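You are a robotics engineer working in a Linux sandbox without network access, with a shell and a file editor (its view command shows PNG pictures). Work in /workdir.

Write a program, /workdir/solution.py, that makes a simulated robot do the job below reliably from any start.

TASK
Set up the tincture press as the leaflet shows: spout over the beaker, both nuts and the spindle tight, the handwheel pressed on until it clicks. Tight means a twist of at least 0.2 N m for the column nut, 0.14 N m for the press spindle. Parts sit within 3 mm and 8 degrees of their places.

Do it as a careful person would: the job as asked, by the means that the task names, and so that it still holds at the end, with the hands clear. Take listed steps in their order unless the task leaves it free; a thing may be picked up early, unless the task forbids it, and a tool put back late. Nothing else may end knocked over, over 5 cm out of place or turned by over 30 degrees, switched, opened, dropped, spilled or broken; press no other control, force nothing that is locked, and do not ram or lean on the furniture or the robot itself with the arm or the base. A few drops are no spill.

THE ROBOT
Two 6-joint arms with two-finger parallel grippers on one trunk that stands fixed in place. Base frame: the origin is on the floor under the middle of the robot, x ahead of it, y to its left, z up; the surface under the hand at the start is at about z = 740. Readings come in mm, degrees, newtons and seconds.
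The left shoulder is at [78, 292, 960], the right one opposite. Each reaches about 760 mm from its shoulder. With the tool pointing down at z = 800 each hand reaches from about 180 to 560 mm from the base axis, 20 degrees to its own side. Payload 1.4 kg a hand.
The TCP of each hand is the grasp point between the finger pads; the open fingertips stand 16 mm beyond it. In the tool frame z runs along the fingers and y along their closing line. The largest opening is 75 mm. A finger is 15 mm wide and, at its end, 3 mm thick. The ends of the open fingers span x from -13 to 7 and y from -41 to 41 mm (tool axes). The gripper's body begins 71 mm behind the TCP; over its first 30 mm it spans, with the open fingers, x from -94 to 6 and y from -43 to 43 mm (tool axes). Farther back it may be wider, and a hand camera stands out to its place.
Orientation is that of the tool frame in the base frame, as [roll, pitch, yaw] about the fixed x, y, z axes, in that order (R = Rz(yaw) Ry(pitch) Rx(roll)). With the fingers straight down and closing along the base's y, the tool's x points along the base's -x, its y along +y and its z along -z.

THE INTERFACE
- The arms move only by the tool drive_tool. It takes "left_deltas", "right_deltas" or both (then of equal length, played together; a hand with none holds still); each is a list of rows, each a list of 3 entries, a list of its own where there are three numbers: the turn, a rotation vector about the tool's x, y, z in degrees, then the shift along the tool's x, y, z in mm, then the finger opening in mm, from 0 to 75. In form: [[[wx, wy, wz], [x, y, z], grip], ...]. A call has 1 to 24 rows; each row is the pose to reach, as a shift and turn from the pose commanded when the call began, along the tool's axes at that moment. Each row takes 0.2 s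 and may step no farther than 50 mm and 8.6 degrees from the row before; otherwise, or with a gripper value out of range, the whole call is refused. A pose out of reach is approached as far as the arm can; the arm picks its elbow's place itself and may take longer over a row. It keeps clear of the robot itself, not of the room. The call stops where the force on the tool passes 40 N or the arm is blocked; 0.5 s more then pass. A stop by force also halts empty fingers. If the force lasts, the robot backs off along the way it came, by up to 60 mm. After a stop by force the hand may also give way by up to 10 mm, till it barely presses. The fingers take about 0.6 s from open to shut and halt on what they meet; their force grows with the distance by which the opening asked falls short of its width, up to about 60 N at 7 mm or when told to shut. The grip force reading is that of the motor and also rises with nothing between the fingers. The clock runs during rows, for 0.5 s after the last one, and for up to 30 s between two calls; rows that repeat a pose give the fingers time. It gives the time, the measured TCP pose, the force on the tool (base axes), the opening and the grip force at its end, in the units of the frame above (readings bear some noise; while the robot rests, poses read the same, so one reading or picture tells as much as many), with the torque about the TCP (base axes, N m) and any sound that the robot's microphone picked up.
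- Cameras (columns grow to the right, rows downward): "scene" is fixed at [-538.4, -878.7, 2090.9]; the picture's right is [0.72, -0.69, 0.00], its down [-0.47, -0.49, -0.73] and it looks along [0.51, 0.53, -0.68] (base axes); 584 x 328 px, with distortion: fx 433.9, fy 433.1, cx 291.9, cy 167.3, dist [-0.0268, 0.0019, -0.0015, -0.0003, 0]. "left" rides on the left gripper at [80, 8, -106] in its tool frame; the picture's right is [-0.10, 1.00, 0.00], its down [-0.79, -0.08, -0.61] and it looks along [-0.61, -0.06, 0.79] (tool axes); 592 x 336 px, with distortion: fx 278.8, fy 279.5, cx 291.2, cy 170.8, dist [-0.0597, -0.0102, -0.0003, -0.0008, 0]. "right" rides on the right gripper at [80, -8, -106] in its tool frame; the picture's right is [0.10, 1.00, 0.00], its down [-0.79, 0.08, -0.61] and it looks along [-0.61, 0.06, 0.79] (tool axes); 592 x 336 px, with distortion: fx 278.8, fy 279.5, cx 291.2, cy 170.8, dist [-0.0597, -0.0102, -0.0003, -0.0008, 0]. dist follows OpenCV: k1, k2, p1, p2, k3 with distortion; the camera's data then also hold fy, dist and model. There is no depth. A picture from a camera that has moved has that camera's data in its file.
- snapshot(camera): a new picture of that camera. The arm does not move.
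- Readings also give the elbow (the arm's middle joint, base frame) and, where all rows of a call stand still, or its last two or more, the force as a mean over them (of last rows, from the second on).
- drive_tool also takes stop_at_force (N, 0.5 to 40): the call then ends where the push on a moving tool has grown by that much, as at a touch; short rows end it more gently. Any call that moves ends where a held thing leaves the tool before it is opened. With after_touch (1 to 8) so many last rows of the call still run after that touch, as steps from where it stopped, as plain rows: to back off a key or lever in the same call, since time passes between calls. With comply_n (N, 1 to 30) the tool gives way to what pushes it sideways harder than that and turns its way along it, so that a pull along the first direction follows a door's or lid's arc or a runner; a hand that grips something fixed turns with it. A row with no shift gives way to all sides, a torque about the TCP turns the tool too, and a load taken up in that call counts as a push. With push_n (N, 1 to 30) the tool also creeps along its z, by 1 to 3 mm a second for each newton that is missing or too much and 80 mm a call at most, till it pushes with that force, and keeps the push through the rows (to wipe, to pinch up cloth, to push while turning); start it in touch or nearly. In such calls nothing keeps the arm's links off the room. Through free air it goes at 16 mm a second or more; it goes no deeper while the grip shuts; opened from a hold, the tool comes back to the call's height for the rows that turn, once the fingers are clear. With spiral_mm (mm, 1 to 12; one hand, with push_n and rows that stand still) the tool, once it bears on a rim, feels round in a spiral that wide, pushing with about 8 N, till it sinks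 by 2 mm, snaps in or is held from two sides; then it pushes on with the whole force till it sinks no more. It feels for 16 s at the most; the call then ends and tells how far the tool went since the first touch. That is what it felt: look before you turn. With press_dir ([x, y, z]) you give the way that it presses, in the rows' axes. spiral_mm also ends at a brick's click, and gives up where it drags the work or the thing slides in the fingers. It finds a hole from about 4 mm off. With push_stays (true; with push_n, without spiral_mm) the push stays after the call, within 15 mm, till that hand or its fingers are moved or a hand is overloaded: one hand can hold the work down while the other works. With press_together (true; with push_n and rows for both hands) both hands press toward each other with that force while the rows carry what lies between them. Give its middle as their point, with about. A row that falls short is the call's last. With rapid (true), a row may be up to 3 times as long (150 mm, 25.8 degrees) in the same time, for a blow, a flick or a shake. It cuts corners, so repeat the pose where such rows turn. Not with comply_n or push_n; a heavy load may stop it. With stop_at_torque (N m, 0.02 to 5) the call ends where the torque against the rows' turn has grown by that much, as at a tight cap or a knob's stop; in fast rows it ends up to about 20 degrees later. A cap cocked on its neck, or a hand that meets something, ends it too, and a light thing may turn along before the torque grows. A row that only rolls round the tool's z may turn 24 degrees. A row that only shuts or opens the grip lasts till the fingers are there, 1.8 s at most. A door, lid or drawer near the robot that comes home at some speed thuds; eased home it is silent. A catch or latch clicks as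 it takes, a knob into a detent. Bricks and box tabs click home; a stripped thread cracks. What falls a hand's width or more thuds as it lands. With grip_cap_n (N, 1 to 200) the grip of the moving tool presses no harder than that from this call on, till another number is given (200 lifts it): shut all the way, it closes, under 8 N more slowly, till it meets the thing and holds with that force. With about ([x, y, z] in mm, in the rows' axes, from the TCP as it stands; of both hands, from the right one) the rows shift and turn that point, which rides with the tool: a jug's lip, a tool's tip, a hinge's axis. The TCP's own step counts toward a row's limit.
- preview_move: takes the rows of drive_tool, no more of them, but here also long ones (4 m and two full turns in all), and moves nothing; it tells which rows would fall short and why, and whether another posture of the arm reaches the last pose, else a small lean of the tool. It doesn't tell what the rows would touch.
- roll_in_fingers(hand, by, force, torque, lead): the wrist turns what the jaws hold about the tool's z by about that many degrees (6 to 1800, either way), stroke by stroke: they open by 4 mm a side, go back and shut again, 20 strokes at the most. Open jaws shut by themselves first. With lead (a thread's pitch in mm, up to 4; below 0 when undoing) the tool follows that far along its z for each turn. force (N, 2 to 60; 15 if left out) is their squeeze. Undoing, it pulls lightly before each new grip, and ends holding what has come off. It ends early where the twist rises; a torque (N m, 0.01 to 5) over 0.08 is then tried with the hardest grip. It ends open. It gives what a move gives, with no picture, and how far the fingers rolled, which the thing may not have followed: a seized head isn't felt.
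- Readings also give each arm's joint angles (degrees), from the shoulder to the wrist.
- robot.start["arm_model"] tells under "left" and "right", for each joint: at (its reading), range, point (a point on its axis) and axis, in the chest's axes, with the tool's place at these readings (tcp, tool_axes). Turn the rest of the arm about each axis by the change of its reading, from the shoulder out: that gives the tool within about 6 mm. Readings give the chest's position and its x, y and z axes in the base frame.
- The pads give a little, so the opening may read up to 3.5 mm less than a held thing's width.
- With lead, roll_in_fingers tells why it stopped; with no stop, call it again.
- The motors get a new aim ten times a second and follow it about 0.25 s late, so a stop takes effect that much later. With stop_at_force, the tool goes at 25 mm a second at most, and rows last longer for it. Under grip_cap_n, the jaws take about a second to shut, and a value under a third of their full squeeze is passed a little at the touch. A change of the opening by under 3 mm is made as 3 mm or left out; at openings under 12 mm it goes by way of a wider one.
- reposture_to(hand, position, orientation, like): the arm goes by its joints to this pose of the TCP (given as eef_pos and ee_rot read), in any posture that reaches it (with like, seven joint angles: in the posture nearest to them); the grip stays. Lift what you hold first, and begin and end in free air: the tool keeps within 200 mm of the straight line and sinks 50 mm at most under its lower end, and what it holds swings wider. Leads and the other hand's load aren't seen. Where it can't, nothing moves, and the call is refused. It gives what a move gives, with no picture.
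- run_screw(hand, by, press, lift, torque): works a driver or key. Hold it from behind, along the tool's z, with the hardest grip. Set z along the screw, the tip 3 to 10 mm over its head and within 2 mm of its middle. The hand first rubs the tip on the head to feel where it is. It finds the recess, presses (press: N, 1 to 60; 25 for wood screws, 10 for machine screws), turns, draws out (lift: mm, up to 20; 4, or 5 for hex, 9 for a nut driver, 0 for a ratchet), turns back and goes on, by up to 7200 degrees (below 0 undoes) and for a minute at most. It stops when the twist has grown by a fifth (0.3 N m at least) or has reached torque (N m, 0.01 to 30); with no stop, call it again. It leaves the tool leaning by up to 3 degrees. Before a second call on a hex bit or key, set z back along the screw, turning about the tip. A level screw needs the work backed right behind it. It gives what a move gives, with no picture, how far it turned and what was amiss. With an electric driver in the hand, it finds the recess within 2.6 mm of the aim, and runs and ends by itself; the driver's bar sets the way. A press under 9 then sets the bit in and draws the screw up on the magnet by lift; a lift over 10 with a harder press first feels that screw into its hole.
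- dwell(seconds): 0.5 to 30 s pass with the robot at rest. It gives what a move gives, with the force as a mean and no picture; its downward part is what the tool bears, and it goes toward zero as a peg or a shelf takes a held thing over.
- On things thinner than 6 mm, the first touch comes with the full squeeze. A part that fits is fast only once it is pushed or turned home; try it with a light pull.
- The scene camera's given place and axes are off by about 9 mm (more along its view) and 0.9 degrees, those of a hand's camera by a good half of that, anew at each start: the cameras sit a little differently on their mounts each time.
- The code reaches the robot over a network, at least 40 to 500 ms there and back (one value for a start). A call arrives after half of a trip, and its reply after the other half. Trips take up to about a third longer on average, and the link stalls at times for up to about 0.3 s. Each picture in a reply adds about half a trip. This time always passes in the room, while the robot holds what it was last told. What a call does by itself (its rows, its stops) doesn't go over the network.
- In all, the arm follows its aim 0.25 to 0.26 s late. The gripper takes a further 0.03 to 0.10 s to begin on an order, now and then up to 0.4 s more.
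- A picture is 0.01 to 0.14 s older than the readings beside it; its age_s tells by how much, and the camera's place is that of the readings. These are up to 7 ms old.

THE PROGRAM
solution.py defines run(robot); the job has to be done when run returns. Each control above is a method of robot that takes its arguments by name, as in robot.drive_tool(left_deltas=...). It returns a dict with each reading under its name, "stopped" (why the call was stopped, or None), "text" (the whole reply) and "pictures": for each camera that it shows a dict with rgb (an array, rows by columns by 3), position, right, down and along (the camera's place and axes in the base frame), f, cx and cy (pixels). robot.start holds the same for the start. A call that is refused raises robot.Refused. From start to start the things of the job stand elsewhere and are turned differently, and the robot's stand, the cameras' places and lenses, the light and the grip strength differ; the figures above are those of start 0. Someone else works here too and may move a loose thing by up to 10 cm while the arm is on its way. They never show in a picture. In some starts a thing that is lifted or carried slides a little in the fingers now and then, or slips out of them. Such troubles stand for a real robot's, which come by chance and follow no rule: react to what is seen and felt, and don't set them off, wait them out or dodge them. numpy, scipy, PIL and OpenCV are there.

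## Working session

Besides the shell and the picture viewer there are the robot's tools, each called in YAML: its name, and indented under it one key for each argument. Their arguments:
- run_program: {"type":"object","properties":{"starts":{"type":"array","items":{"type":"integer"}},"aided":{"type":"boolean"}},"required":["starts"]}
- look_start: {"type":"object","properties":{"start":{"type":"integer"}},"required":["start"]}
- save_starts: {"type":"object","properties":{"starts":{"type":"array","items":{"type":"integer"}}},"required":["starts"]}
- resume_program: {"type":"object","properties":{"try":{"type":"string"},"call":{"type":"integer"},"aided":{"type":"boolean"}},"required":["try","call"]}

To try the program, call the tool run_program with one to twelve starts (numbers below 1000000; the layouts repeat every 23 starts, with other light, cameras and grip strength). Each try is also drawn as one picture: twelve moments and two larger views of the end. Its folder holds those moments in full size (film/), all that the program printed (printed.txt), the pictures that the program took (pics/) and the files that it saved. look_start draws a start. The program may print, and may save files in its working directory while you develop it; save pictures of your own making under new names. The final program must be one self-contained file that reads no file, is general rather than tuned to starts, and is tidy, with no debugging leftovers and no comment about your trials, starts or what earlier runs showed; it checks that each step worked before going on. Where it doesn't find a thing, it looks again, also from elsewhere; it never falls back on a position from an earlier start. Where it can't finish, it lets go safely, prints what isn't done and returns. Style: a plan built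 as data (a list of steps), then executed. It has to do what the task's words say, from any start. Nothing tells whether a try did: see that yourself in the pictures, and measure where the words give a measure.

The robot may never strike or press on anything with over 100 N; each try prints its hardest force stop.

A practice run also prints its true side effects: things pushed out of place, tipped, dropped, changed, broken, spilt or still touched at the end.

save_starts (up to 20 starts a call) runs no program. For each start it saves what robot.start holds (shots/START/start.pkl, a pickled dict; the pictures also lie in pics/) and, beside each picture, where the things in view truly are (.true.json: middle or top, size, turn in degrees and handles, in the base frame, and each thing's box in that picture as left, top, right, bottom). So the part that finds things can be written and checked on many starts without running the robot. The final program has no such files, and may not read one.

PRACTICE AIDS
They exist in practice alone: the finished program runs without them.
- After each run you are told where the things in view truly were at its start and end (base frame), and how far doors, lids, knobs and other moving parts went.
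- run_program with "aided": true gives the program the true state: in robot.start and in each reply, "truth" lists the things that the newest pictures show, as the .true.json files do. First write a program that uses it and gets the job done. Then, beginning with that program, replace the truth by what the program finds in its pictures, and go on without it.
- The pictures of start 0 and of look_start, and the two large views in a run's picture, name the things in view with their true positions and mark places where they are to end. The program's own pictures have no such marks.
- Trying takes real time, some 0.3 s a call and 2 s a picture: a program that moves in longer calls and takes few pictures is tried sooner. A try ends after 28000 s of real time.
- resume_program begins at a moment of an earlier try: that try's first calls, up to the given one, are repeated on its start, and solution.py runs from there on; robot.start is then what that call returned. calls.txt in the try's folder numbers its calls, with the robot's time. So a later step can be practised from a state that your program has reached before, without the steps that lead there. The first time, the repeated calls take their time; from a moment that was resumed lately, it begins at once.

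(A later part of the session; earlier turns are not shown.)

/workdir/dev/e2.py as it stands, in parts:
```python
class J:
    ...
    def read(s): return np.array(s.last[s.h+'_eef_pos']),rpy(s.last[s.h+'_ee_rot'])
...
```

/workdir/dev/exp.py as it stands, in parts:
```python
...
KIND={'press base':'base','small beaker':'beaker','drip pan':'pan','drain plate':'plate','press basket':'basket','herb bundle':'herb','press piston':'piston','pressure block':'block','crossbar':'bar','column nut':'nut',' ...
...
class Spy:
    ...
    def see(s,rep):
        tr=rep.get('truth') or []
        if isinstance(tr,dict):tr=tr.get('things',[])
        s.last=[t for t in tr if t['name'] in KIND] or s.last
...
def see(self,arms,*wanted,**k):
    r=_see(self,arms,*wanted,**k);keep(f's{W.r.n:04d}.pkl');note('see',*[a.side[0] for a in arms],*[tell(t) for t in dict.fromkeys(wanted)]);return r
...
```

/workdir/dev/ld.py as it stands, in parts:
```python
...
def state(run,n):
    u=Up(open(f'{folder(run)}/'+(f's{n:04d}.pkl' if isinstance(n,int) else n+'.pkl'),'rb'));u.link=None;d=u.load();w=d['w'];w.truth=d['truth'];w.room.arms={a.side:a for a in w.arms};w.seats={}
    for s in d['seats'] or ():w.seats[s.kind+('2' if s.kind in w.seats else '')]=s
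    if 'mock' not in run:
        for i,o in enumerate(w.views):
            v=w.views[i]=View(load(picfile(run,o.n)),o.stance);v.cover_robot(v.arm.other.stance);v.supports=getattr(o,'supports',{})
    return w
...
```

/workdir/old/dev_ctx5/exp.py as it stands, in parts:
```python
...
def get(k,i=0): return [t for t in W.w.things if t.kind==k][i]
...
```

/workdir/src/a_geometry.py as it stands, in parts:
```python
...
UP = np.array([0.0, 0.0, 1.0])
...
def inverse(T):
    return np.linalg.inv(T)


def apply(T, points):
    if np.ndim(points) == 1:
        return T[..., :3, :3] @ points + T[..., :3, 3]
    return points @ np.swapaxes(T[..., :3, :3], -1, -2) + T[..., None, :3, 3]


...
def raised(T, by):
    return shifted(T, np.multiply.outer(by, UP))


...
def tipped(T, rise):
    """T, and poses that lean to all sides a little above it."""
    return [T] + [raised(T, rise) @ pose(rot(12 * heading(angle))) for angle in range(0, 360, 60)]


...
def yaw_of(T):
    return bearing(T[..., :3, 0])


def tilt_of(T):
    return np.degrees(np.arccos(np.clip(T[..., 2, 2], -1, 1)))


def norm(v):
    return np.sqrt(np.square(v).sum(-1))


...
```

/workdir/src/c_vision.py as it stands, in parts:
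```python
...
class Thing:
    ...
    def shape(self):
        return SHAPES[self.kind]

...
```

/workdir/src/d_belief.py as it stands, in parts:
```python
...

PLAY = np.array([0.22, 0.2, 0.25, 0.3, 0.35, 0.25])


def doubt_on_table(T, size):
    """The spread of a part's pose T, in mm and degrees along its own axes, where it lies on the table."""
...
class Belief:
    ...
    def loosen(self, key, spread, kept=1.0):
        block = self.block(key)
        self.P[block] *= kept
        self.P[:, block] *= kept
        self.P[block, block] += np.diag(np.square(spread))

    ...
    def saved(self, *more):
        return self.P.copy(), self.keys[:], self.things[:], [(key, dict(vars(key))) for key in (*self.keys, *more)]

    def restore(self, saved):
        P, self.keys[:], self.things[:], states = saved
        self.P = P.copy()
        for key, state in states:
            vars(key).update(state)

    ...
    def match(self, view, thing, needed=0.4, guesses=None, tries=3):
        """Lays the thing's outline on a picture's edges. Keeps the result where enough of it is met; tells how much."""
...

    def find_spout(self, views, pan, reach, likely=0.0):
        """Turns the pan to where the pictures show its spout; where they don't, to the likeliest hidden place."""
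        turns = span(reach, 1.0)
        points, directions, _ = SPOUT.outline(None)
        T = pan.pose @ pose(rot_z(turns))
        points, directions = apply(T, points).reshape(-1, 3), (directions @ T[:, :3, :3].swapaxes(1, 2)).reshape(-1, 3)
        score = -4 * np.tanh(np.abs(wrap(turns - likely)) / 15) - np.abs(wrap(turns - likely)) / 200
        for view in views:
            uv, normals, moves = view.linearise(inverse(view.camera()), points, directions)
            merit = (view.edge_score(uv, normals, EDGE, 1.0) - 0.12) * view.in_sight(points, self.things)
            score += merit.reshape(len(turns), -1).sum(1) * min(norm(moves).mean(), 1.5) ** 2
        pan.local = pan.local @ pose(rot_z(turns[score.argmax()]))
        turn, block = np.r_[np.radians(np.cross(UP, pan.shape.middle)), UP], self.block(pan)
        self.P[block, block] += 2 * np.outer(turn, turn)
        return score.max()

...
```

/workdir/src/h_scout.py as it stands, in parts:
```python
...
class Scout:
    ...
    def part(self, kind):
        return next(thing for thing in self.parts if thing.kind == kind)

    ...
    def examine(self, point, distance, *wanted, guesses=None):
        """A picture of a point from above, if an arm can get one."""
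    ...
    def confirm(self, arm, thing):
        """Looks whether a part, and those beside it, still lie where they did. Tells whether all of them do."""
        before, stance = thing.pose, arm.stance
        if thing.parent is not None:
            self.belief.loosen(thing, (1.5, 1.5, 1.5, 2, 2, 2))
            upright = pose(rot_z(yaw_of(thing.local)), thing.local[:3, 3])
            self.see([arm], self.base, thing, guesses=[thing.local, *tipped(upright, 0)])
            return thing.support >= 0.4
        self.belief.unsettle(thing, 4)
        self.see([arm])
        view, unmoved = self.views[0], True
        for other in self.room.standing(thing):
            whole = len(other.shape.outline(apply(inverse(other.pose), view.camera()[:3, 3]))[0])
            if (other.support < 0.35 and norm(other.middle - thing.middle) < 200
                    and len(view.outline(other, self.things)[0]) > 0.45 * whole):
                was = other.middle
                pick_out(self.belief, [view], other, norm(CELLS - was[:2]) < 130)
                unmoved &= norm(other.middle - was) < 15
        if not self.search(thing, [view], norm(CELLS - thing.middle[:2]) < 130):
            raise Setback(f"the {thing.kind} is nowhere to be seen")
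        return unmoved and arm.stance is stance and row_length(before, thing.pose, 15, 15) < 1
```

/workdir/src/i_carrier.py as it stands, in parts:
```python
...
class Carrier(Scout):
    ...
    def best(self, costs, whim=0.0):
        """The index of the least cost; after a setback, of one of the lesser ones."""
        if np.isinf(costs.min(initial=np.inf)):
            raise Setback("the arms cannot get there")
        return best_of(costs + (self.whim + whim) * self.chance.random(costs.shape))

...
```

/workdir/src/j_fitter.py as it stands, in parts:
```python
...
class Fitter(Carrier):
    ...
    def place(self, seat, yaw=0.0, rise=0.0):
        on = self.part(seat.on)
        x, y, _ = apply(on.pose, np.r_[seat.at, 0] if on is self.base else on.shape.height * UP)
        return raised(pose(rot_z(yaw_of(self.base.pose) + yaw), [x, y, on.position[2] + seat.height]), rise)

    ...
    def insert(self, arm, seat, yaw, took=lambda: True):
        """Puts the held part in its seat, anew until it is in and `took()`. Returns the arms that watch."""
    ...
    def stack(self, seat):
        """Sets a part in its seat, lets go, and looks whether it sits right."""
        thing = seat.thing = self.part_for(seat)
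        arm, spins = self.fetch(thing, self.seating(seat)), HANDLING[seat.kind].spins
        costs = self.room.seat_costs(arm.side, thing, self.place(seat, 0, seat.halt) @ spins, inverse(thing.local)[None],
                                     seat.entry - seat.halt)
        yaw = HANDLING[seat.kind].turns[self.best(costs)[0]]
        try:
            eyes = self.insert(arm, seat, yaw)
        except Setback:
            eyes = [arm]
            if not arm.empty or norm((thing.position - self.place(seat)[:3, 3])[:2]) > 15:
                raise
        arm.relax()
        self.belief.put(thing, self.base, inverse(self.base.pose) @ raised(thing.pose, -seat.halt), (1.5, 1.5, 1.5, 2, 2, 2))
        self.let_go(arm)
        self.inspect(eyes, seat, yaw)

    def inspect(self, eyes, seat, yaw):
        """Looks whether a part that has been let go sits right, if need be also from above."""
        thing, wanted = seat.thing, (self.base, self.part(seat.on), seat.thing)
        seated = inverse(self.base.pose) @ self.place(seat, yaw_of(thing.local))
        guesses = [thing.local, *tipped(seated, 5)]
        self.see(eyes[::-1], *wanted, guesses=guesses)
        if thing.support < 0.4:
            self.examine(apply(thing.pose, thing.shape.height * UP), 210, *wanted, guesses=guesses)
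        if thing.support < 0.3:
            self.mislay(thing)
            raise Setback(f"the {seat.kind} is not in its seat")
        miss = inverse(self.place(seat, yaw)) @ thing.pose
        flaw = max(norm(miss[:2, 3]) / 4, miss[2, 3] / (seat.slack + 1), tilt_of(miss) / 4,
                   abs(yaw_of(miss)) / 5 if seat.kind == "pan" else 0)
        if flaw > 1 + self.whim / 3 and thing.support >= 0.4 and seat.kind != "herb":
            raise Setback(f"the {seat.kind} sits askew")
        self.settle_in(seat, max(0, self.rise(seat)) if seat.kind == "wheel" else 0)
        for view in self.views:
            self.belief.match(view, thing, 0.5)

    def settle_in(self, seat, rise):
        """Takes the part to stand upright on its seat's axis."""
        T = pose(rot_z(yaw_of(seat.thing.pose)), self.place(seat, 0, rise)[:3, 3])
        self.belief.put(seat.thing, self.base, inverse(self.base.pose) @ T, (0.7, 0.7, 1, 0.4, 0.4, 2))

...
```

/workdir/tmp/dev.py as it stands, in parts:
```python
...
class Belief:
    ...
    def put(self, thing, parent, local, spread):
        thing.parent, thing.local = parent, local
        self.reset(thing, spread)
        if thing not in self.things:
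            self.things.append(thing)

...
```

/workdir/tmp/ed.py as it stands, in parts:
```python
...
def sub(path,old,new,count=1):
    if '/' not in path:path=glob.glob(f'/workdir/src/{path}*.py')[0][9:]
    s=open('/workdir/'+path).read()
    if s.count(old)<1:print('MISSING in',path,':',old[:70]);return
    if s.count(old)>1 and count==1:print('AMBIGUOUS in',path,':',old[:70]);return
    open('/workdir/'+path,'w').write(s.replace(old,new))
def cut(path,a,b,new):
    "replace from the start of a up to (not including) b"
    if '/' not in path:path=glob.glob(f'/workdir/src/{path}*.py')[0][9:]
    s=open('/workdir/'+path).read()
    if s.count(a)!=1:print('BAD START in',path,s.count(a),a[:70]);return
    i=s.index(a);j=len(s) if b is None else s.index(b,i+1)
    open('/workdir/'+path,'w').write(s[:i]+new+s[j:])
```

```bash
cd /workdir && cat src/i_carrier.py src/k_plan.py
```

```text
# ---------------------------------------------------------------- taking, setting down and drawing over the table

RELAY = 1.5  # the cost of setting a part down and taking it up once more
STEP = 15.0
FINGER_WAIST = np.array([[7, 7, -10], [7, -7, -10], [-29, 4, -10], [-29, -4, -10]])
# Points on top of the low parts, most of them in holes, where a fingertip can draw them along.
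TOUCH_POINTS = {"bar": ((0, 0, 22), (-72, 0, 17.8), (72, 0, 17.8)), "plate": ((0, 0, 10),), "nut": ((0, 0, 14),),
                "wheel": ((0, 0, 18),), "block": ((0, 0, 24),), "piston": ((0, 0, 29.5),), "pan": ((0, 0, 10),),
                "spindle": ((-12.8, 0, 67.5),), "herb": ((0, 0, 48),)}


@dataclass
class Haul:
    """A way to draw a part over the table: by which of its points, with which hand pose, and through which poses."""
    cost: float
    point: np.ndarray
    path: np.ndarray
    in_the_way: list
    arm: Arm = None
    hand: np.ndarray = None


class Carrier(Scout):
    """Moves parts about on the table and gets them into the right hand."""

    def __init__(self, robot):
        super().__init__(robot)
        self.whim, self.chance, self.waiting = 0.0, np.random.default_rng(0), set()

    def best(self, costs, whim=0.0):
        """The index of the least cost; after a setback, of one of the lesser ones."""
        if np.isinf(costs.min(initial=np.inf)):
            raise Setback("the arms cannot get there")
        return best_of(costs + (self.whim + whim) * self.chance.random(costs.shape))

    def see_held(self, arm, eyes, *others, slip=1.0):
        """Updates how the held part lies in the fingers, with a wider search if it has swung or slid."""
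        thing = arm.held
        if arm.empty:
            raise Setback(f"the {thing.kind} slipped out of the fingers")
        self.belief.let_slip(thing, slip)
        self.see(eyes, *others, thing)
        views = sorted((view for view in self.views if len(view.outline(thing, self.things)[0]) > 30),
                       key=lambda view: view.supports[thing])
        if views and views[0].supports[thing] < (0.5 if len(views) == 1 else 0.4):
            swings = [pose(rot_y(angle), [0, 0, 8 + slide]) @ pose(p=[0, 0, -8]) @ thing.local
                      for angle in span(24, 6) for slide in (0, 5)]
            self.belief.let_slip(thing, 2)
            before = self.belief.saved()
            self.belief.loosen(thing, np.array([3, 3, 3, 1, 1, 1]) * (len(views) - 1))
            supports = [self.belief.match(view, thing, 0.4, swings if view is views[0] else None) for view in views]
            if max(supports) >= 0.6 and np.mean(supports) > np.mean([view.supports[thing] for view in views]) + 0.13:
                return True
            self.belief.restore(before)
        return thing.support >= 0.4

    def grasp(self, arm, thing, spin, grip):
        """Takes up the part that the hand hovers over, by a grip turned round it. Tells whether it was still there."""
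        handling, lift, hold = HANDLING[thing.kind], 20 if thing.parent is None else 35, spin @ grip

        def miss():
            return norm(arm.pose[:3, 3] - (thing.pose @ hold)[:3, 3])

        arm.glide(backed_off(thing.pose @ hold, 22))
        self.see([arm], thing)
        if thing.support < 0.25:
            self.withdraw(arm, 48)
            return False
        arm.glide(thing.pose @ hold, speed=8)
        for leeway in (3.5, 4, 5, 6.5):
            if miss() > 2:
                arm.settle(thing.pose @ hold)
            self.see([arm], thing)
            if miss() < leeway:
                break
        else:
            raise Setback(f"the hand did not get to the {thing.kind}")
        arm.jaws(0, 5, grip_cap_n=handling.force)
        local = inverse(arm.pose) @ thing.pose @ spin
        if not handling.fits(arm.opening):
            arm.jaws(handling.coming(thing))
            raise Setback(f"the jaws missed the {thing.kind}")
        local[1, 3] = inverse(grip)[1, 3]
        self.belief.put(thing, arm, local, (1.5, 1.5, 1, 2, 2, 2))
        arm.held = thing
        arm.glide(raised(arm.pose, lift), backed_off(raised(arm.pose, lift), 50 - lift), speed=15)
        self.see_held(arm, [arm])
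        return True

    def take(self, thing, onward):
        """Takes a part with the arm and grip that suit best; `onward()` prices, per arm and grip, what follows."""
        if thing not in self.things and not self.search(thing, [], IN_REACH):
            raise Setback(f"the {thing.kind} is nowhere to be seen")
        handling, moves = HANDLING[thing.kind], 0
        for attempt in range(10):
            self.stand_up(thing)
            costs = self.taking(thing, handling.grips)
            if costs.min() > 4.5 and thing.parent is None and moves < 6 and self.free_up(thing):
                moves += 1
                continue
            arm = self.reach_for(thing, handling.grips, costs + onward(costs.min(1))[:, None], attempt - moves - 1)
            if arm:
                return arm
        raise Setback(f"the {thing.kind} could not be taken")

    def taking(self, thing, grips, places=None):
        """Per arm, place and grip: the cost of taking the part up or setting it down; by default, where it is."""
        places = likenesses(thing.kind, thing.pose) if places is None else places
        return np.array([self.room.table_costs(arm.side, thing, places, grips) for arm in self.arms])

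    def reach_for(self, thing, grips, costs, whim):
        """Goes for the cheapest of the grips. Returns the arm if it then holds the part."""
        a, k, g = self.best(costs, max(whim, 0))
        arm, spin, tumble = self.arms[a], inverse(thing.pose) @ likenesses(thing.kind, thing.pose)[k], thing.tumble
        self.make_way(arm)
        self.travel(arm, backed_off(thing.pose @ spin @ grips[g], 70), HANDLING[thing.kind].coming(thing))
        there = self.confirm(arm, thing) and thing.tumble == tumble
        return arm if there and self.grasp(arm, thing, spin, grips[g]) else None

    def stand_up(self, thing):
        """Turns a part that has fallen over upright again, a quarter turn at a time."""
        for attempt in range(8):
            if thing.tumble == TUMBLES[thing.kind][0]:
                return
            grips = fallen_grips(thing.kind, thing.tumble)
            (places, crowding), (relays, later) = (self.room.stops(thing, (), thing.tumble - by) for by in (90, 0))
            onward = (self.taking(thing, grips, places) + crowding[..., None]).min((1, 2), initial=np.inf)
            there = self.taking(thing, grips, relays)
            later = later + (there + onward[:, None, None]).min((0, 3)) + RELAY
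            onward = np.minimum(onward, (there + later[..., None]).min((1, 2), initial=np.inf))
            arm = self.reach_for(thing, grips, self.taking(thing, grips) + onward[:, None], attempt / 4)
            if arm:
                self.set_down(arm, np.vstack([places, relays]), np.vstack([crowding, later]))
        raise Setback(f"the {thing.kind} could not be stood up")

    def let_go(self, arm):
        """Opens the jaws on the held part and draws the hand back."""
        opening, arm.held = HANDLING[arm.held.kind].loose, None
        arm.jaws(opening, 3)
        self.withdraw(arm, 30)

    def set_down(self, arm, places, extra):
        """Sets the held part down in the one of those poses that suits best, given an extra cost for each."""
        thing = arm.held
        costs = self.room.table_costs(arm.side, thing, places, inverse(thing.local)[None])[..., 0]
        place = places[self.best(costs + extra)]
        self.make_way(arm)
        self.travel(arm, raised(place @ inverse(thing.local), 30))
        self.see_held(arm, [arm])
        arm.bear([place @ inverse(thing.local)], thing.local[:3, 3], -1.5 * UP, speed=8, shake=1.2)
        arm.relax()
        self.belief.lay(thing, pose(place[:3, :3], [*thing.position[:2], place[2, 3]]), 3)
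        self.let_go(arm)
        self.see([arm], thing)

    def nearest_side(self, thing):
        return min(SIGN, key=lambda side: reach_of(side, thing.middle))

    def fetch(self, thing, seating):
        """Gets a part into a hand that can seat it, if need be by way of the table. `seating` prices an arm's grips."""
        grips = HANDLING[thing.kind].grips
        direct = np.array([seating(arm.side, grips) for arm in self.arms])
        alike = 1 if thing.kind == "spindle" else min(24, len(HANDLING[thing.kind].turns))

        def relays():
            places, crowding = self.room.stops(thing)
            there = self.taking(thing, grips, places)
            later = (there + direct[:, None, None]).min((0, 3)).reshape(-1, alike, 24 // alike).min(1)
            return places, there, np.tile(later, alike) + crowding + RELAY

        def onward(taking):
            if (taking + direct).min() < taking.min() + direct.min() + RELAY:
                return direct
            _, there, later = relays()
            return np.minimum(direct, (there + later[..., None]).min((1, 2), initial=np.inf))

        for relayed in range(4):
            arm = thing.parent if isinstance(thing.parent, Arm) else self.take(thing, onward)
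            grip = inverse(thing.local)[None]
            cost = seating(arm.side, grip)[0] - relayed
            if cost < direct.min() + RELAY:
                return arm
            places, _, later = relays()
            if cost < (self.room.table_costs(arm.side, thing, places, grip)[..., 0] + later).min(initial=np.inf):
                return arm
            self.set_down(arm, places, later)
        raise Setback(f"no grip on the {thing.kind} suits its seat")

    def put_aside(self, thing, keep_off):
        places, crowding = self.room.stops(thing, [keep_off])
        there = self.taking(thing, HANDLING[thing.kind].grips, places)
        arm = self.take(thing, lambda _: (there + crowding[..., None]).min((1, 2), initial=np.inf))
        self.set_down(arm, places, crowding + np.min([reach_of(side, places[..., 3]) for side in SIGN], 0) / 400)

    def holds(self, thing):
        """Points by which a part can be drawn, each with hand poses and their extra costs."""
        if thing is self.base:
            heights = (75, 95, 115, 135)
            grips = np.vstack([pinch(height, 8, PITCHES[4::2]) for height in heights])
            for at in COLUMNS:
                hands = (thing.pose @ pose(rot_z(ANY_TURN[::2]), [*at, 0]))[:, None] @ grips
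                yield np.r_[at, 110], hands.reshape(-1, 4, 4), np.tile(np.repeat(heights, len(grips) // 4) / 60, 24)
        for point in np.array(TOUCH_POINTS.get(thing.kind, ()), float):
            hands = pokes(apply(thing.pose, point) + UP, ANY_TURN, [0, 15, 30, 38, 45, 50, 55, 59, 62],
                          [0, 45, -45, 65, -65, 110, -110])
            steepness = apply(hands, FINGER_WAIST)[..., 2].min(1) - apply(thing.pose, point)[2]
            yield point, hands, (180 - tilt_of(hands)) / 80 + 2.5 * np.exp(-steepness / 7)

    def plan_haul(self, thing, merit, worth):
        """The best way to draw a part to where `merit` is low, if it costs less than `worth`."""
        opening, foot, hauls, starts = 34 if thing is self.base else 0, foot_of(thing), [], {}
        maps = {other: apart_from(other.skin) for other in self.room.standing(thing)}
        movable = [other for other in maps if self.can_take(other)]
        lengths = STEP * np.arange(1, 21)
        for point, hands, extra in self.holds(thing):
            places = [thing.pose]
            for _ in lengths:
                places.append(drawn(thing.shape, places[-1], point, STEP * heading(np.arange(0, 360, 10.0))))
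            places = np.stack(places[1:], 1)
            off_table = on_map(self.room.off_table, apply(places, np.array([thing.shape.middle, point]))).max(-1) > -15
            astray = self.room.outside(apply(places, foot)).max(-1) > 30
            costs = merit(places) + lengths / 400 + np.where(np.cumsum(off_table | astray, 1) > 0, np.inf, 0)
            met = {}
            for other, gaps in maps.items():
                now, gap = on_map(gaps, apply(thing.pose, foot)).min() - 3, on_map(gaps, apply(places, foot)).min(-1)
                met[other] = np.cumsum(gap < np.minimum(now, 8 + 0.07 * lengths), 1) > 0
                met[other] |= (gap < min(now, 0.22 * thing.shape.height)) & (other in movable)
                costs = costs + np.where(met[other], RELAY if other in movable else np.inf, 0)
            extra = extra + self.whim * self.chance.random(len(hands))
            starts[tuple(point)] = [(hands, extra + self.room.costs(
                arm.side, [hands, backed_off(hands, 20), backed_off(hands, 50)], opening)) for arm in self.arms]
            hauls += [Haul(costs[way, step], point, places[way, :step + 1], [other for other in met if met[other][way, step]])
                      for way, step in np.argwhere(costs < worth)]
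        hauls.sort(key=lambda haul: haul.cost)
        best, before = Haul(np.inf, None, None, []), thing.local
        least = min(costs.min() for each in starts.values() for _, costs in each) if starts else np.inf
        for haul in hauls[:40] + hauls[40:400:6]:
            for arm, (hands, costs) in zip(self.arms, starts[tuple(haul.point)]):
                kept = np.flatnonzero(haul.cost + costs < best.cost)
                costs = costs[kept]
                for thing.local in haul.path[[-1, len(haul.path) // 2]]:
                    there = shifted(hands[kept], apply(thing.local, haul.point) - apply(before, haul.point))
                    costs = costs + 0.5 * self.room.costs(arm.side, [there, backed_off(there, 35)], opening, haul.in_the_way)
                thing.local = before
                if haul.cost + costs.min(initial=np.inf) < best.cost:
                    best = replace(haul, cost=haul.cost + costs.min(), arm=arm, hand=hands[kept[costs.argmin()]])
        return best if best.cost < least + worth + 1 else None

    def can_take(self, thing):
        """Whether a part is within easy reach and not itself waiting for room."""
        if thing.kind not in HANDLING or thing in self.waiting:
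            return False
        hands = likenesses(thing.kind, thing.pose)[:, None] @ HANDLING[thing.kind].grips
        return any((self.room.awkwardness(side, hands)[tilt_of(hands) > 124] < 1.5).any() for side in SIGN)

    def haul(self, thing, merit, worth):
        """Clears the way and draws a part along, if a way is worth it. Tells whether one was."""
        for _ in range(8):
            haul = self.plan_haul(thing, merit, worth)
            if haul is None:
                return False
            if haul.in_the_way:
                swept = apart_from(apply(np.vstack([thing.pose[None], haul.path]), foot_of(thing)).reshape(-1, 3))
                self.put_aside(min(haul.in_the_way, key=lambda other: other.middle[0]), swept - 15 - thing.shape.height / 7)
                continue
            hold = inverse(thing.pose) @ haul.hand
            self.make_way(haul.arm, haul.path[len(haul.path) // 2][:3, 3])
            self.travel(haul.arm, backed_off(haul.hand, 50), 34 if thing is self.base else 0)
            if self.see([haul.arm], thing) if thing is self.base else self.confirm(haul.arm, thing):
                self.drag(haul.arm, thing, haul.point, thing.pose @ hold, apply(haul.path[-1], haul.point))
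                return True
            self.search(thing, self.views, norm(CELLS - thing.middle[:2]) < 130)
        raise Setback(f"the way for the {thing.kind} could not be cleared")

    def poke(self, arm, thing, hand, way):
        """Presses a fingertip on a part, a little short of its point, so that drawing it lets it sink into the hole."""
        hold = inverse(thing.pose) @ shifted(hand, -2 * unit(way))
        for rise in (10, 5):
            arm.settle(raised(thing.pose @ hold, rise), speed=8)
            self.see([arm], thing)
        arm.bear([raised(thing.pose @ hold, -2)], 16 * UP, -8 * UP)
        return raised(thing.pose @ hold, -2)

    def drag(self, arm, thing, point, hand, to):
        """Pinches the base by a column, or presses a fingertip on a part, and draws that point to a place."""
        way, tip = (to - apply(thing.pose, point)) * [1, 1, 0], apply(inverse(hand) @ thing.pose, point)
        if thing is self.base:
            force = 6 * unit(way)
            arm.settle(hand, speed=8)
            arm.jaws(0, 4, grip_cap_n=30)
        else:
            force, hand = (4 + 0.5 * HANDLING[thing.kind].weight) * unit(way) - 8 * UP, self.poke(arm, thing, hand, way)
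        eyes, going = [arm.other, arm] if thing is self.base else [arm], True
        for share in np.linspace(0, 1, 1 + math.ceil(norm(way) / 45))[1:]:
            before = apply(arm.pose, tip)
            try:
                arm.bear([shifted(hand, share * way)], tip, force, speed=8)
            except Stop:
                going = False
            T = drawn(thing.shape, thing.pose, point, (apply(arm.pose, tip) - before) * [1, 1, 0])
            self.belief.lay(thing, T, 5)
            self.belief.loosen(arm.stance, PLAY)
            guesses = [turned(T, angle, apply(T, point)) for angle in span(24, 6)]
            if not (self.see(eyes, thing, guesses=guesses) and going):
                break
        arm.relax()
        if thing is self.base:
            arm.jaws(34)
        self.withdraw(arm, 45)
        self.belief.unsettle(thing, 3)
        self.see(eyes, thing)
        if thing is self.base:
            self.belief.unsettle(thing, 7)
            self.examine(thing.middle, 380, thing)
        if thing.support < 0.55:
            self.search(thing, self.views, norm(CELLS - thing.middle[:2]) < 130)

    def free_up(self, thing):
        """Draws a part nearer, or else takes away what stands before it. Tells whether there was a way to."""
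        if not self.can_take(thing) and self.draw_near(thing):
            return True
        back = (shoulder(self.nearest_side(thing)) - thing.middle) * [1, 1, 0]
        lane = apart_from(np.vstack([thing.skin, thing.skin + unit(back) * np.clip(norm(back) - 450, 0, 170)])) - 45
        near = [other for other in self.room.standing(thing) if on_map(lane, other.skin).min() < 0 and self.can_take(other)]
        if not near:
            return self.draw_near(thing)
        self.waiting.add(thing)
        try:
            self.put_aside(min(near, key=lambda other: on_map(lane, other.skin).min() - other.shape.height), lane)
        finally:
            self.waiting.remove(thing)
        return True

    def draw_near(self, thing):
        """Draws a part that no hand can take to where one can."""
        grips = HANDLING[thing.kind].grips
        spins = pose()[None] if thing.kind == "spindle" else HANDLING[thing.kind].spins[::1 + len(HANDLING[thing.kind].turns) // 16]
        hands = (spins[:, None] @ grips[::2]).reshape(-1, 4, 4)
        crowd = np.min([apart_from(other.skin) for other in self.room.standing(thing)], 0)

        def merit(places):
            tries = places[..., None, :, :] @ hands
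            ease = np.min([self.room.awkwardness(side, tries) + ((180 - tilt_of(tries)) / 40) ** 2 for side in SIGN], (0, -1))
            return ease + 3 * np.exp(-on_map(crowd, apply(places, foot_of(thing))).min(-1).clip(0, None) / 15)

        return self.haul(thing, merit, 7)


# ---------------------------------------------------------------- the plan

@dataclass
class Step:
    says: str
    action: object
    arguments: tuple = ()
    needed: bool = True


def make_plan():
    """The leaflet's steps in their order."""
    beaker = Seat("beaker", "base", 20, 4, slack=2.5, at=BEAKER_RING)
    pan = Seat("pan", "base", 62, 6, marks=((0, 0, 0), (0, -45, 0)), aim=1.4)
    plate = Seat("plate", "pan", 3, 7, slack=2.8)
    basket = Seat("basket", "plate", 0, 11)
    herb = Seat("herb", "basket", 10, 60, halt=35, slack=4, aim=2)
    piston = Seat("piston", "basket", 58, 12, slack=3)
    block = Seat("block", "piston", 25, 5, slack=3)
    bar = Seat("bar", "base", COLUMN_TOP, 27.5, marks=((-72, 0, 0), (72, 0, 0)), reach=380)
    nuts = [Seat("nut", "base", 196.3, 8.7, halt=8, slack=3, at=at, reach=390, pitch=1.25, twist=0.3)
            for at in COLUMNS]
    spindle = Seat("spindle", "bar", -15, 37, halt=20, slack=4, reach=340, pitch=5, twist=0.22)
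    wheel = Seat("wheel", "spindle", 73, 12, slack=5.5, reach=360)
    return [
        Step("find the parts", Fitter.survey),
        Step("draw the base near", Fitter.place_base, ([beaker, pan, plate, basket, herb, piston, block],), needed=False),
        Step("stand the beaker in the brass ring", Fitter.stack, (beaker,)),
        Step("set the drip pan in the steel ring, its spout over the beaker", Fitter.stack, (pan,)),
        Step("lay the drain plate on the pan's pin", Fitter.stack, (plate,)),
        Step("stand the basket round the plate", Fitter.stack, (basket,)),
        Step("put the herb bundle in the basket", Fitter.stack, (herb,)),
        Step("put the piston in the basket", Fitter.stack, (piston,)),
        Step("set the pressure block on the piston", Fitter.stack, (block,)),
        Step("draw the base nearer", Fitter.place_base, ([bar, *nuts, spindle, wheel],), needed=False),
        Step("lay the crossbar on the columns", Fitter.stack, (bar,)),
        Step("tighten the first column nut", Fitter.screw_on, (nuts[0],)),
        Step("tighten the second column nut", Fitter.screw_on, (nuts[1],)),
        Step("screw the spindle in tight", Fitter.screw_on, (spindle,)),
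        Step("press the handwheel on until it clicks", Fitter.press_on, (wheel,)),
        Step("take the hands clear", Fitter.clear_off),
    ]


def succeeds(action, *arguments):
    try:
        action(*arguments)
    except Setback as setback:
        print("Setback:", setback)
        return False
    return True


def carry_out(fitter, step):
    """Does a step; after a setback, frees the hands and goes about it a little differently."""
    for fitter.whim in (0.0, 0.5, 1.0, 1.5, 2.0)[:5 if step.needed else 3]:
        if succeeds(step.action, fitter, *step.arguments):
            return True
        any(succeeds(fitter.recover) for _ in range(3))
    return False


def run(robot):
    fitter, plan = Fitter(robot), make_plan()
    for number, step in enumerate(plan):
        if not carry_out(fitter, step) and step.needed:
            succeeds(fitter.clear_off)
            print("Not done:", "; ".join(left.says for left in plan[number:-1] if left.needed))
            return
    print("The press is set up.")
```

```bash
cd /workdir && cat tmp/t56.py; cat tmp/ed.py; cat mk.sh; cat dev/exp.py; cat dev/x10.py; cat src/a_geometry.py | sed -n 1,191p
```

```text
import sys;sys.path.insert(0,'/workdir/dev')
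from ld import *
import re
for s in map(int,sys.argv[1:]):
    L=[l for l in open(f'/workdir/runs/021_start{s}/notes.txt').read().split('\n') if '#' not in l]
    for i,l in enumerate(L):
        if ' let_go ' in l and ' base ' in l and i+1<len(L) and ' see ' in L[i+1]:
            kind=re.findall(r'(\w+) s\d\.\d\d',L[i+1])[-1]
            if kind in('nut','spindle','base'):continue
            n=int(L[i+1].split()[0]);w=state(f'021_start{s}',n);seat=w.seats[kind];t=seat.thing
            tr=[x for x in w.truth if KIND.get(x['name'])==kind][0]
            out=[];seated=inverse(w.base.pose)@w.place(seat,yaw_of(t.local) if kind not in('pan','bar') else 180*round(yaw_of(t.local)/180))
            for g,sp in(([seated],(1,1,1,.5,.5,2)),([t.local],(1.5,1.5,1.5,2,2,2)),(tipped(seated,5)[1:],(1.5,1.5,1.5,2,2,2))):
                sv=w.belief.saved();w.belief.put(t,w.base,g[0],sp);sup=[]
                for v in w.views:sup.append(w.belief.match(v,t,0.4,g if max(sup+[0])<.4 and len(g)>1 else None))
                D=inverse(w.place(seat))@t.pose;out.append((np.mean(sup),f'{norm(D[:2,3]):.1f} z{D[2,3]:.1f} t{tilt_of(D):.0f}'));w.belief.restore(sv)
            r=max(out[1][0],out[2][0])/max(out[0][0],.01)
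            if r>1.04 or tr['tilt']>2:print(s,n,kind,'z',tr['centre'][2]-740,'tilt',tr['tilt'],f'ratio {r:.2f}',*[f'| {a:.2f} {b}' for a,b in out],flush=True)
import sys,glob
def sub(path,old,new,count=1):
    if '/' not in path:path=glob.glob(f'/workdir/src/{path}*.py')[0][9:]
    s=open('/workdir/'+path).read()
    if s.count(old)<1:print('MISSING in',path,':',old[:70]);return
    if s.count(old)>1 and count==1:print('AMBIGUOUS in',path,':',old[:70]);return
    open('/workdir/'+path,'w').write(s.replace(old,new))
def cut(path,a,b,new):
    "replace from the start of a up to (not including) b"
    if '/' not in path:path=glob.glob(f'/workdir/src/{path}*.py')[0][9:]
    s=open('/workdir/'+path).read()
    if s.count(a)!=1:print('BAD START in',path,s.count(a),a[:70]);return
    i=s.index(a);j=len(s) if b is None else s.index(b,i+1)
    open('/workdir/'+path,'w').write(s[:i]+new+s[j:])
# dev build: tmp/dev.py; with "s" as first argument also solution.py
cat src/[a-y]_*.py dev/exp.py > tmp/dev.py; python -m py_compile tmp/dev.py
if [ "$1" = s ]; then shift; cat tmp/dev.py $(for f in "$@"; do echo dev/$f.py; done) > solution.py; python -m py_compile solution.py; fi


import pickle,traceback,time,os
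np.set_printoptions(precision=1,suppress=True,linewidth=250)
KIND={'press base':'base','small beaker':'beaker','drip pan':'pan','drain plate':'plate','press basket':'basket','herb bundle':'herb','press piston':'piston','pressure block':'block','crossbar':'bar','column nut':'nut','press spindle':'spindle','handwheel':'wheel','screw rest':'rest'}
OUT=open('notes.txt','w')
class W: tag='';w=None;r=None;depth=0;keep=True;steps=None;resume=None
def note(*a): print(f'{W.r.n:4d} {W.r.t:4.0f}'+' '*W.depth,*a,file=OUT,flush=True)
class Spy:
    def __init__(s,r): s.r=r;s.start=r.start;s.Refused=r.Refused;s.n=0;s.t=0;s.last=[];s.rep=r.start;s.see(r.start)
    def see(s,rep):
        tr=rep.get('truth') or []
        if isinstance(tr,dict):tr=tr.get('things',[])
        s.last=[t for t in tr if t['name'] in KIND] or s.last
    def __getattr__(s,name):
        def f(**k):
            rep=getattr(s.r,name)(**k);s.n+=1;s.see(rep);s.t=rep.get('time_s',s.t)
            if name!='snapshot':s.rep=rep
            extra=[l for l in rep['text'].split('\n') if l and not l.startswith(('left','right','time_s','chest'))]
            if extra and name!='snapshot':note('#',name,' | '.join(extra)[:300])
            return rep
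        return f
class Pk(pickle.Pickler):
    def persistent_id(s,o):
        if isinstance(o,type) and globals().get(o.__name__) is o:return ('c',o.__name__)
        if isinstance(o,Link):return ('l',o.clicks)
    def reducer_override(s,o):
        if isinstance(o,View):return (object.__new__,(View,),{k:v for k,v in vars(o).items() if k not in('rgb','image','free_depth','edge_maps','stripes')})
        if isinstance(o,np.ndarray) and o.dtype==np.float32 and o.size>30000:return (np.float32,(o.astype(np.float16),))
        return NotImplemented
class Up(pickle.Unpickler):
    def persistent_load(s,p):
        if p[0]=='c':return globals()[p[1]]
        if s.link is not None:s.link.clicks=p[1]
        return s.link
def keep(name):
    if W.keep:
        with open(name,'wb') as f:Pk(f,4).dump(dict(w=W.w,n=W.r.n,truth=W.r.last,tag=W.tag,seats=getattr(W,'seats',None)))
def tell(t):
    c=t.middle if t.kind!='pan' else apply(t.pose,np.array([0,-11.6,11]));tr=sorted([x for x in W.r.last if KIND[x['name']]==t.kind],key=lambda x:norm(x['centre']-c))
    return f'{t.kind} s{t.support:.2f} '+(f"e{(c-tr[0]['centre']).round().astype(int)} z{tr[0]['centre'][2]-740:.0f} t{tilt_of(t.pose):.0f}/{tr[0]['tilt']}"+(f" y{wrap(yaw_of(t.pose)-tr[0]['yaw']):.0f}" if t.kind in('pan','base') else '') if tr else f'{t.middle.round()}')
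def brief(o):
    if isinstance(o,Arm):return o.side[0].upper()
    if isinstance(o,(Thing,Seat)):return o.kind
    if o is None:return '-'
    if isinstance(o,(bool,np.bool_,int,str)):return str(o)
    if isinstance(o,float):return f'{o:.1f}'
    if isinstance(o,Haul):return f'haul c{o.cost:.1f} {brief(o.arm)} pt{o.point} pitch{180-tilt_of(o.hand):.0f} to{o.path[-1][:2,3].round()} way{[t.kind for t in o.in_the_way]}'
    if isinstance(o,np.ndarray) and o.size<=3:return str(o)
    if isinstance(o,np.ndarray) and o.shape==(4,4):return f'{o[:3,3].round()}p{180-tilt_of(o):.0f}'
    if isinstance(o,(list,tuple)) and len(o)<4:return '('+' '.join(map(brief,o))+')'
    return '.'
def traced(cls,name,after=None,before=True):
    f=getattr(cls,name)
    def g(self,*a,**k):
        if before:note(name,*map(brief,a))
        W.depth+=1
        try:r=f(self,*a,**k)
        finally:W.depth-=1
        if after:note('>',name,after(self,r,*a))
        return r
    setattr(cls,name,g)
def rel(w,seat):
    D=inverse(w.place(seat))@seat.thing.pose;return f'rel{D[:3,3]} tilt{tilt_of(D):.1f} yaw{yaw_of(D):.0f} '+tell(seat.thing)
def lagof(a):return f'lag{a.aim+a.sag-a.joints}'
_look=Arm.look
def look(self):
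    v=_look(self);v.n=W.r.n;return v
Arm.look=look
_see=Scout.see
def see(self,arms,*wanted,**k):
    r=_see(self,arms,*wanted,**k);keep(f's{W.r.n:04d}.pkl');note('see',*[a.side[0] for a in arms],*[tell(t) for t in dict.fromkeys(wanted)]);return r
Scout.see=see
traced(Scout,'survey',lambda w,r:[a.offset for a in w.arms].__repr__().replace('array','')+' '+'; '.join(tell(t) for t in w.things))
traced(Scout,'search',lambda w,r,t,*a:f'{r} '+tell(t));traced(Scout,'examine');traced(Scout,'confirm',lambda w,r,a,t:f'{r} '+tell(t),False)
traced(Carrier,'grasp',lambda w,r,a,t,*g:f'{r} local{t.local[:3,3]} open{a.opening} pitch{180-tilt_of(a.pose):.0f} '+tell(t))
for n in 'take','set_down','put_aside','draw_near','free_up','let_go':traced(Carrier,n)
traced(Carrier,'plan_haul',lambda w,r,*a:brief(r),False);traced(Carrier,'drag',lambda w,r,a,t,*x:tell(t)+f' at{t.middle.round()} yaw{yaw_of(t.pose):.0f}')
traced(Fitter,'insert',lambda w,r,a,s,*x:f'reach{reach_of(a.side,s.thing.position):.0f} pitch{180-tilt_of(a.pose):.0f}')
traced(Fitter,'touch_down',lambda w,r,a,e,s,*x:rel(w,s),False);traced(Fitter,'ease_down',lambda w,r,a,e,s,*x:f'{r} '+rel(w,s)+' '+lagof(a),False)
_turn=Fitter.turn
def turn(self,arm,*a,**k):
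    r=_turn(self,arm,*a,**k);W.tq=W.r.rep[arm.side+'_torque'];return r
Fitter.turn=turn
traced(Fitter,'stack',lambda w,r,s:rel(w,s),False)
traced(Fitter,'stroke',lambda w,r,a,s,T,g,f,l:f'{f-r:.0f}/{f-l:.0f} T{W.tq} '+rel(w,s),False);traced(Fitter,'recover');traced(Fitter,'start_thread')
def succeeds(action,*arguments):
    try:action(*arguments)
    except Setback as e:
        note('SETBACK',e,[f.name for f in traceback.extract_tb(e.__traceback__) if f.name not in('g','succeeds')]);return False
    return True
_carry=carry_out
def carry_out(fitter,step):
    W.w=fitter;k=W.plan.index(step)
    if W.steps is not None and k not in W.steps:return True
    W.tag=next((a.kind for a in step.arguments if isinstance(a,Seat)),step.action.__name__);keep(f'step{k:02d}.pkl');note('STEP',k,step.says);ok=_carry(fitter,step);note('DONE' if ok else 'FAILED',k,W.tag);return ok
_plan=make_plan
def make_plan():
    W.plan=_plan();W.seats=[s.arguments[0] for s in W.plan if s.arguments and isinstance(s.arguments[0],Seat)];return W.plan
_run=run
def run(robot):
    W.r=Spy(robot)
    try:
        if W.resume is None:_run(W.r)
        else:
            u=Up(open(W.resume,'rb'));u.link=Link(W.r);d=u.load();W.r.n=d['n'];make_plan()
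            for s,o in zip(W.seats,d['seats']):s.thing=o.thing
            all(carry_out(d['w'],s) or not s.needed for s in W.plan[int(W.resume[-6:-4]):])
    except Exception:note(traceback.format_exc());print('EXC')
    note('END cpu',round(time.process_time()))

def run(robot):
    W.r=Spy(robot);W.keep=False
    u=Up(open('/workdir/runs/021_start8/s0068.pkl','rb'));u.link=Link(W.r);d=u.load();W.r.n=d['n'];w=W.w=d['w']
    s=d['seats'][0];arm=s.thing.parent
    def show(t):
        r=W.r.rep;note(t,'j',arm.joints,'dev',arm.joints-arm.aim-arm.sag,'mm',arm.pose[:3,3]-forward(arm.side,arm.aim+arm.offset+arm.stance.play)[:3,3],'F',r['right_ft_force'],r['right_torque'])
    goal=w.place(s,352.5,s.entry+HOVER)@inverse(s.thing.local)
    path=w.room.route(arm,solve(arm.side,goal),arm.opening);rows=arm.led(arm.pace(path-arm.offset-arm.stance.play));rows+=rows[-1:]
    def preview(rows):
        back=inverse(forward(arm.side,arm.aim));st=[back@forward(arm.side,q) for q in rows]
        note(robot.preview_move(right_deltas=[[rotvec(D[:3,:3]).tolist(),D[:3,3].tolist(),arm.grip] for D in st])['text'][:600])
    preview(rows[:24]);arm.run(rows[:24]);show('24');preview(rows[24:]);arm.run(rows[24:]);show('end')
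    robot.snapshot(camera='scene');robot.snapshot(camera='right');robot.snapshot(camera='left')
    arm.run([arm.aim]*4);show('wait');arm.run(arm.shaken(rows[-1]));show('shaken')
    arm.regain(rows[-1]);show('regained');arm.run(arm.shaken(rows[-1]));show('shaken')
import contextlib
import functools
import itertools
import math
import re
from dataclasses import dataclass, field, replace

import cv2
import numpy as np
from scipy.linalg import block_diag
from scipy.optimize import least_squares
from scipy.spatial.transform import Rotation

# ---------------------------------------------------------------- geometry (mm, degrees)

TABLE = 740.0
UP = np.array([0.0, 0.0, 1.0])
DOWN = np.diag([-1.0, 1.0, -1.0])


def spin(axis, angle):
    """The turn round a coordinate axis. Like most helpers here, it also takes arrays."""
    a, i, j = np.radians(angle), (axis + 1) % 3, (axis + 2) % 3
    R = np.zeros(a.shape + (3, 3))
    R[..., axis, axis] = 1
    R[..., i, i] = R[..., j, j] = np.cos(a)
    R[..., j, i], R[..., i, j] = np.sin(a), -np.sin(a)
    return R


rot_x, rot_y, rot_z = (functools.partial(spin, axis) for axis in range(3))


def rot(vector):
    return cv2.Rodrigues(np.radians(np.asarray(vector, float)))[0]


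def rotvec(R):
    return Rotation.from_matrix(R).as_rotvec(degrees=True)


def pose(R=np.eye(3), p=np.zeros(3)):
    T = np.zeros(np.broadcast_shapes(R.shape[:-2], np.shape(p)[:-1]) + (4, 4))
    T[..., :3, :3], T[..., :3, 3], T[..., 3, 3] = R, p, 1
    return T


def inverse(T):
    return np.linalg.inv(T)


def apply(T, points):
    if np.ndim(points) == 1:
        return T[..., :3, :3] @ points + T[..., :3, 3]
    return points @ np.swapaxes(T[..., :3, :3], -1, -2) + T[..., None, :3, 3]


def shifted(T, by):
    return pose(T[..., :3, :3], T[..., :3, 3] + by)


def raised(T, by):
    return shifted(T, np.multiply.outer(by, UP))


def turned(T, angle, about):
    """T after a turn round the vertical through a point."""
    R = rot_z(angle)
    return pose(R, about - (R @ about[..., None])[..., 0]) @ T


def tipped(T, rise):
    """T, and poses that lean to all sides a little above it."""
    return [T] + [raised(T, rise) @ pose(rot(12 * heading(angle))) for angle in range(0, 360, 60)]


def between(A, B, t):
    return pose(A[:3, :3] @ rot(rotvec(A[:3, :3].T @ B[:3, :3]) * t), A[:3, 3] * (1 - t) + B[:3, 3] * t)


def on_table(x, y, yaw=0.0):
    return pose(rot_z(yaw), [x, y, TABLE])


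def hand_pose(p, yaw, pitch):
    """The fingers close level and point `pitch` off straight down, towards `yaw`."""
    return pose(rot_z(yaw) @ rot_y(np.negative(pitch)) @ DOWN, p)


def wrap(angle, period=360.0):
    return (angle + period / 2) % period - period / 2


def bearing(v):
    return np.degrees(np.arctan2(v[..., 1], v[..., 0]))


def heading(angle):
    return rot_z(angle)[..., 0]


def yaw_of(T):
    return bearing(T[..., :3, 0])


def tilt_of(T):
    return np.degrees(np.arccos(np.clip(T[..., 2, 2], -1, 1)))


def norm(v):
    return np.sqrt(np.square(v).sum(-1))


def unit(v):
    return v / (norm(v)[..., None] + 1e-9)


def grid(*axes):
    return np.stack(np.meshgrid(*axes, indexing="ij"), -1).reshape(-1, len(axes))


def span(half, step):
    n = int(half / step + 1e-6)
    return np.arange(-n, n + 1) * step


def best_of(costs):
    return np.unravel_index(costs.argmin(), costs.shape)


# ---------------------------------------------------------------- arm kinematics

SIGN = {"left": 1, "right": -1}
LOW = np.array([-148.0, -88, 2, -88, 2, -118])
HIGH = np.array([173.0, 118, 175, 88, 178, 118])
UPPER_ARM, FOREARM, WRIST = 264.0, np.array([245.0, 0, 60]), 74.0
HAND = np.array([44.0, 0, 166.3])


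def shoulder(side):
    return np.array([60.0, 300.0 * SIGN[side], 960.0])


def chain(side, q):
    """A point on each joint's axis, the axes, and the tool's pose."""
    s = SIGN[side]
    A1 = rot_z(-s * q[..., 0])
    A2 = A1 @ rot_y(q[..., 1])
    A3 = A2 @ rot_y(q[..., 2] - 90)
    A4 = A3 @ rot_y(q[..., 3] - 90)
    A5 = A4 @ rot_x(s * (q[..., 4] - 90))
    R = A5 @ rot_z(s * q[..., 5]) @ DOWN
    p2 = shoulder(side) + 20 * A1[..., 0]
    p3 = p2 + UPPER_ARM * A2[..., 2]
    p4 = p3 + A3 @ FOREARM
    p5 = p4 - WRIST * A4[..., 2]
    axes = [-s * A1[..., 2], A1[..., 1], A1[..., 1], A1[..., 1], s * A4[..., 0], s * A5[..., 2]]
    return np.stack([p2 - 20 * A1[..., 0], p2, p3, p4, p5, p5], -2), np.stack(axes, -2), pose(R, p5 + R @ HAND)


def forward(side, q):
    return chain(side, q)[2]


def solve(side, T):
    """The joint angles for a tool pose. Where it is too far away, the elbow comes out stretched."""
    s = SIGN[side]
    w = T[..., :3, 3] - T[..., :3, :3] @ HAND - shoulder(side)
    azimuth = bearing(w)
    M = rot_z(-azimuth) @ T[..., :3, :3] @ DOWN
    lean = np.arctan2(M[..., 0, 2], M[..., 2, 2])
    swing = np.arcsin(np.clip(-M[..., 1, 2], -1, 1))
    roll = np.arctan2(M[..., 1, 0], M[..., 1, 1])
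    r, z = norm(w[..., :2]) - 20 + WRIST * np.sin(lean), w[..., 2] + WRIST * np.cos(lean)
    fore = norm(FOREARM)
    bend = np.arccos(np.clip((r * r + z * z - UPPER_ARM ** 2 - fore ** 2) / (2 * UPPER_ARM * fore), -1, 1))
    q2 = np.degrees(np.arctan2(r, z) - np.arctan2(fore * np.sin(bend), UPPER_ARM + fore * np.cos(bend)))
    q3 = np.degrees(bend + math.atan2(FOREARM[2], FOREARM[0]))
    return np.stack([-s * azimuth, q2, q3, np.degrees(lean) + 180 - q2 - q3,
                     90 + s * np.degrees(swing), s * np.degrees(roll)], -1)


def slack(q):
    """How many degrees the joints are from their limits and the elbow from being stretched."""
    return np.minimum(np.minimum(q - LOW, HIGH - q).min(-1), 0.6 * (q[..., 2] - 24))


def twists(side, q, about):
    """Per degree of each joint: the shift of a point riding on the tool, and the tool's turn."""
    points, axes, _ = chain(side, q)
    return np.vstack([np.radians(np.cross(axes, about - points)).T, axes.T])
```

```bash
cd /workdir/tmp && cat > e20.py <<'EOF'
from ed import *
sub('d_','''    def find_spout(self''','''    def choose(self, views, thing, cases):
        """Of some cases, each a weight, guesses at a thing's pose and their spread, keeps the one that shows best."""
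        before, results = self.saved(), []
        for weight, guesses, spread in cases:
            self.put(thing, thing.parent, guesses[0], spread)
            supports = [0.0]
            for view in views:
                supports.append(self.match(view, thing, 0.4, guesses if guesses[1:] and max(supports) < 0.4 else None))
            thing.support = max(supports)
            results.append((weight * sum(supports), self.saved()))
            self.restore(before)
        self.restore(max(results, key=lambda result: result[0])[1])

    def find_spout(self''')
cut('j_','''        thing, wanted = seat.thing, (self.base, self.part(seat.on), seat.thing)''','''        if thing.support < 0.3:''','''        thing, below = seat.thing, (self.base, self.part(seat.on))
        seated = inverse(self.base.pose) @ self.place(seat, yaw_of(thing.local))
        cases = [(1.1, [seated], SEATED), (1.0, [thing.local], LOOSE), (0.87, tipped(seated, 5)[1:], LOOSE)]
        self.see(eyes[::-1], *below)
        self.belief.choose(self.views, thing, cases)
        if thing.support < 0.4:
            self.belief.choose(self.examine(apply(thing.pose, thing.shape.height * UP), 210, *below), thing, cases)
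        if seat.kind == "pan" and thing.support >= 0.4:
            self.belief.find_spout(self.views, thing, 25)
''')
sub('j_','raised(thing.pose, -seat.halt), (1.5, 1.5, 1.5, 2, 2, 2))','raised(thing.pose, -seat.halt), LOOSE)')
sub('j_','(0.7, 0.7, 1, 0.4, 0.4, 2))','SEATED)')
sub('h_','self.belief.loosen(thing, (1.5, 1.5, 1.5, 2, 2, 2))','self.belief.loosen(thing, LOOSE)')
sub('d_','''PLAY = np.array([0.22, 0.2, 0.25, 0.3, 0.35, 0.25])
''','''PLAY = np.array([0.22, 0.2, 0.25, 0.3, 0.35, 0.25])
# The spread of a part's pose on the press, when it has just been let go and when it is known to sit in its seat.
LOOSE, SEATED = (1.5, 1.5, 1.5, 2, 2, 2), (0.8, 0.8, 1, 0.4, 0.4, 2)
''')
EOF
python e20.py; cd ..; sh mk.sh; cat > tmp/t57.py <<'EOF'
import sys;sys.path.insert(0,'/workdir/dev')
from ld import *
import re
for s in map(int,sys.argv[1:]):
    L=[l for l in open(f'/workdir/runs/021_start{s}/notes.txt').read().split('\n') if '#' not in l]
    for i,l in enumerate(L):
        if ' let_go ' in l and ' base ' in l and i+1<len(L) and ' see ' in L[i+1]:
            kind=re.findall(r'(\w+) s\d\.\d\d',L[i+1])[-1]
            if kind in('nut','spindle','base'):continue
            n=int(L[i+1].split()[0]);w=state(f'021_start{s}',n);seat=w.seats[kind];t=seat.thing
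            tr=[x for x in w.truth if KIND.get(x['name'])==kind][0]
            seated=inverse(w.base.pose)@w.place(seat,yaw_of(t.local))
            w.belief.choose(w.views,t,[(1.1, [seated], SEATED), (1.0, [t.local], LOOSE), (0.87, tipped(seated, 5)[1:], LOOSE)])
            miss=inverse(w.place(seat))@t.pose
            flaw=max(norm(miss[:2, 3]) / 4, miss[2, 3] / (seat.slack + 1), tilt_of(miss) / 4)
            if flaw>.7 or tr['tilt']>2 or t.support<.45:print(s,n,kind,'z',tr['centre'][2]-740,'tilt',tr['tilt'],f'flaw {flaw:.2f} s{t.support:.2f} {norm(miss[:2,3]):.1f} z{miss[2,3]:.1f} t{tilt_of(miss):.0f}',flush=True)
EOF
ls runs | grep 021; (python tmp/t57.py 6 8 26 29 30 32 > tmp/o1.txt 2>&1 &) ; ls -d runs/021_* | sed 's/.*start//' | tr '\n' ' '
```

```text
021_start12
021_start13
021_start14
021_start15
021_start26
021_start30
021_start32
021_start34
021_start41
021_start43
021_start6
021_start8
12 13 14 15 26 30 32 34 41 43 6 8 
```

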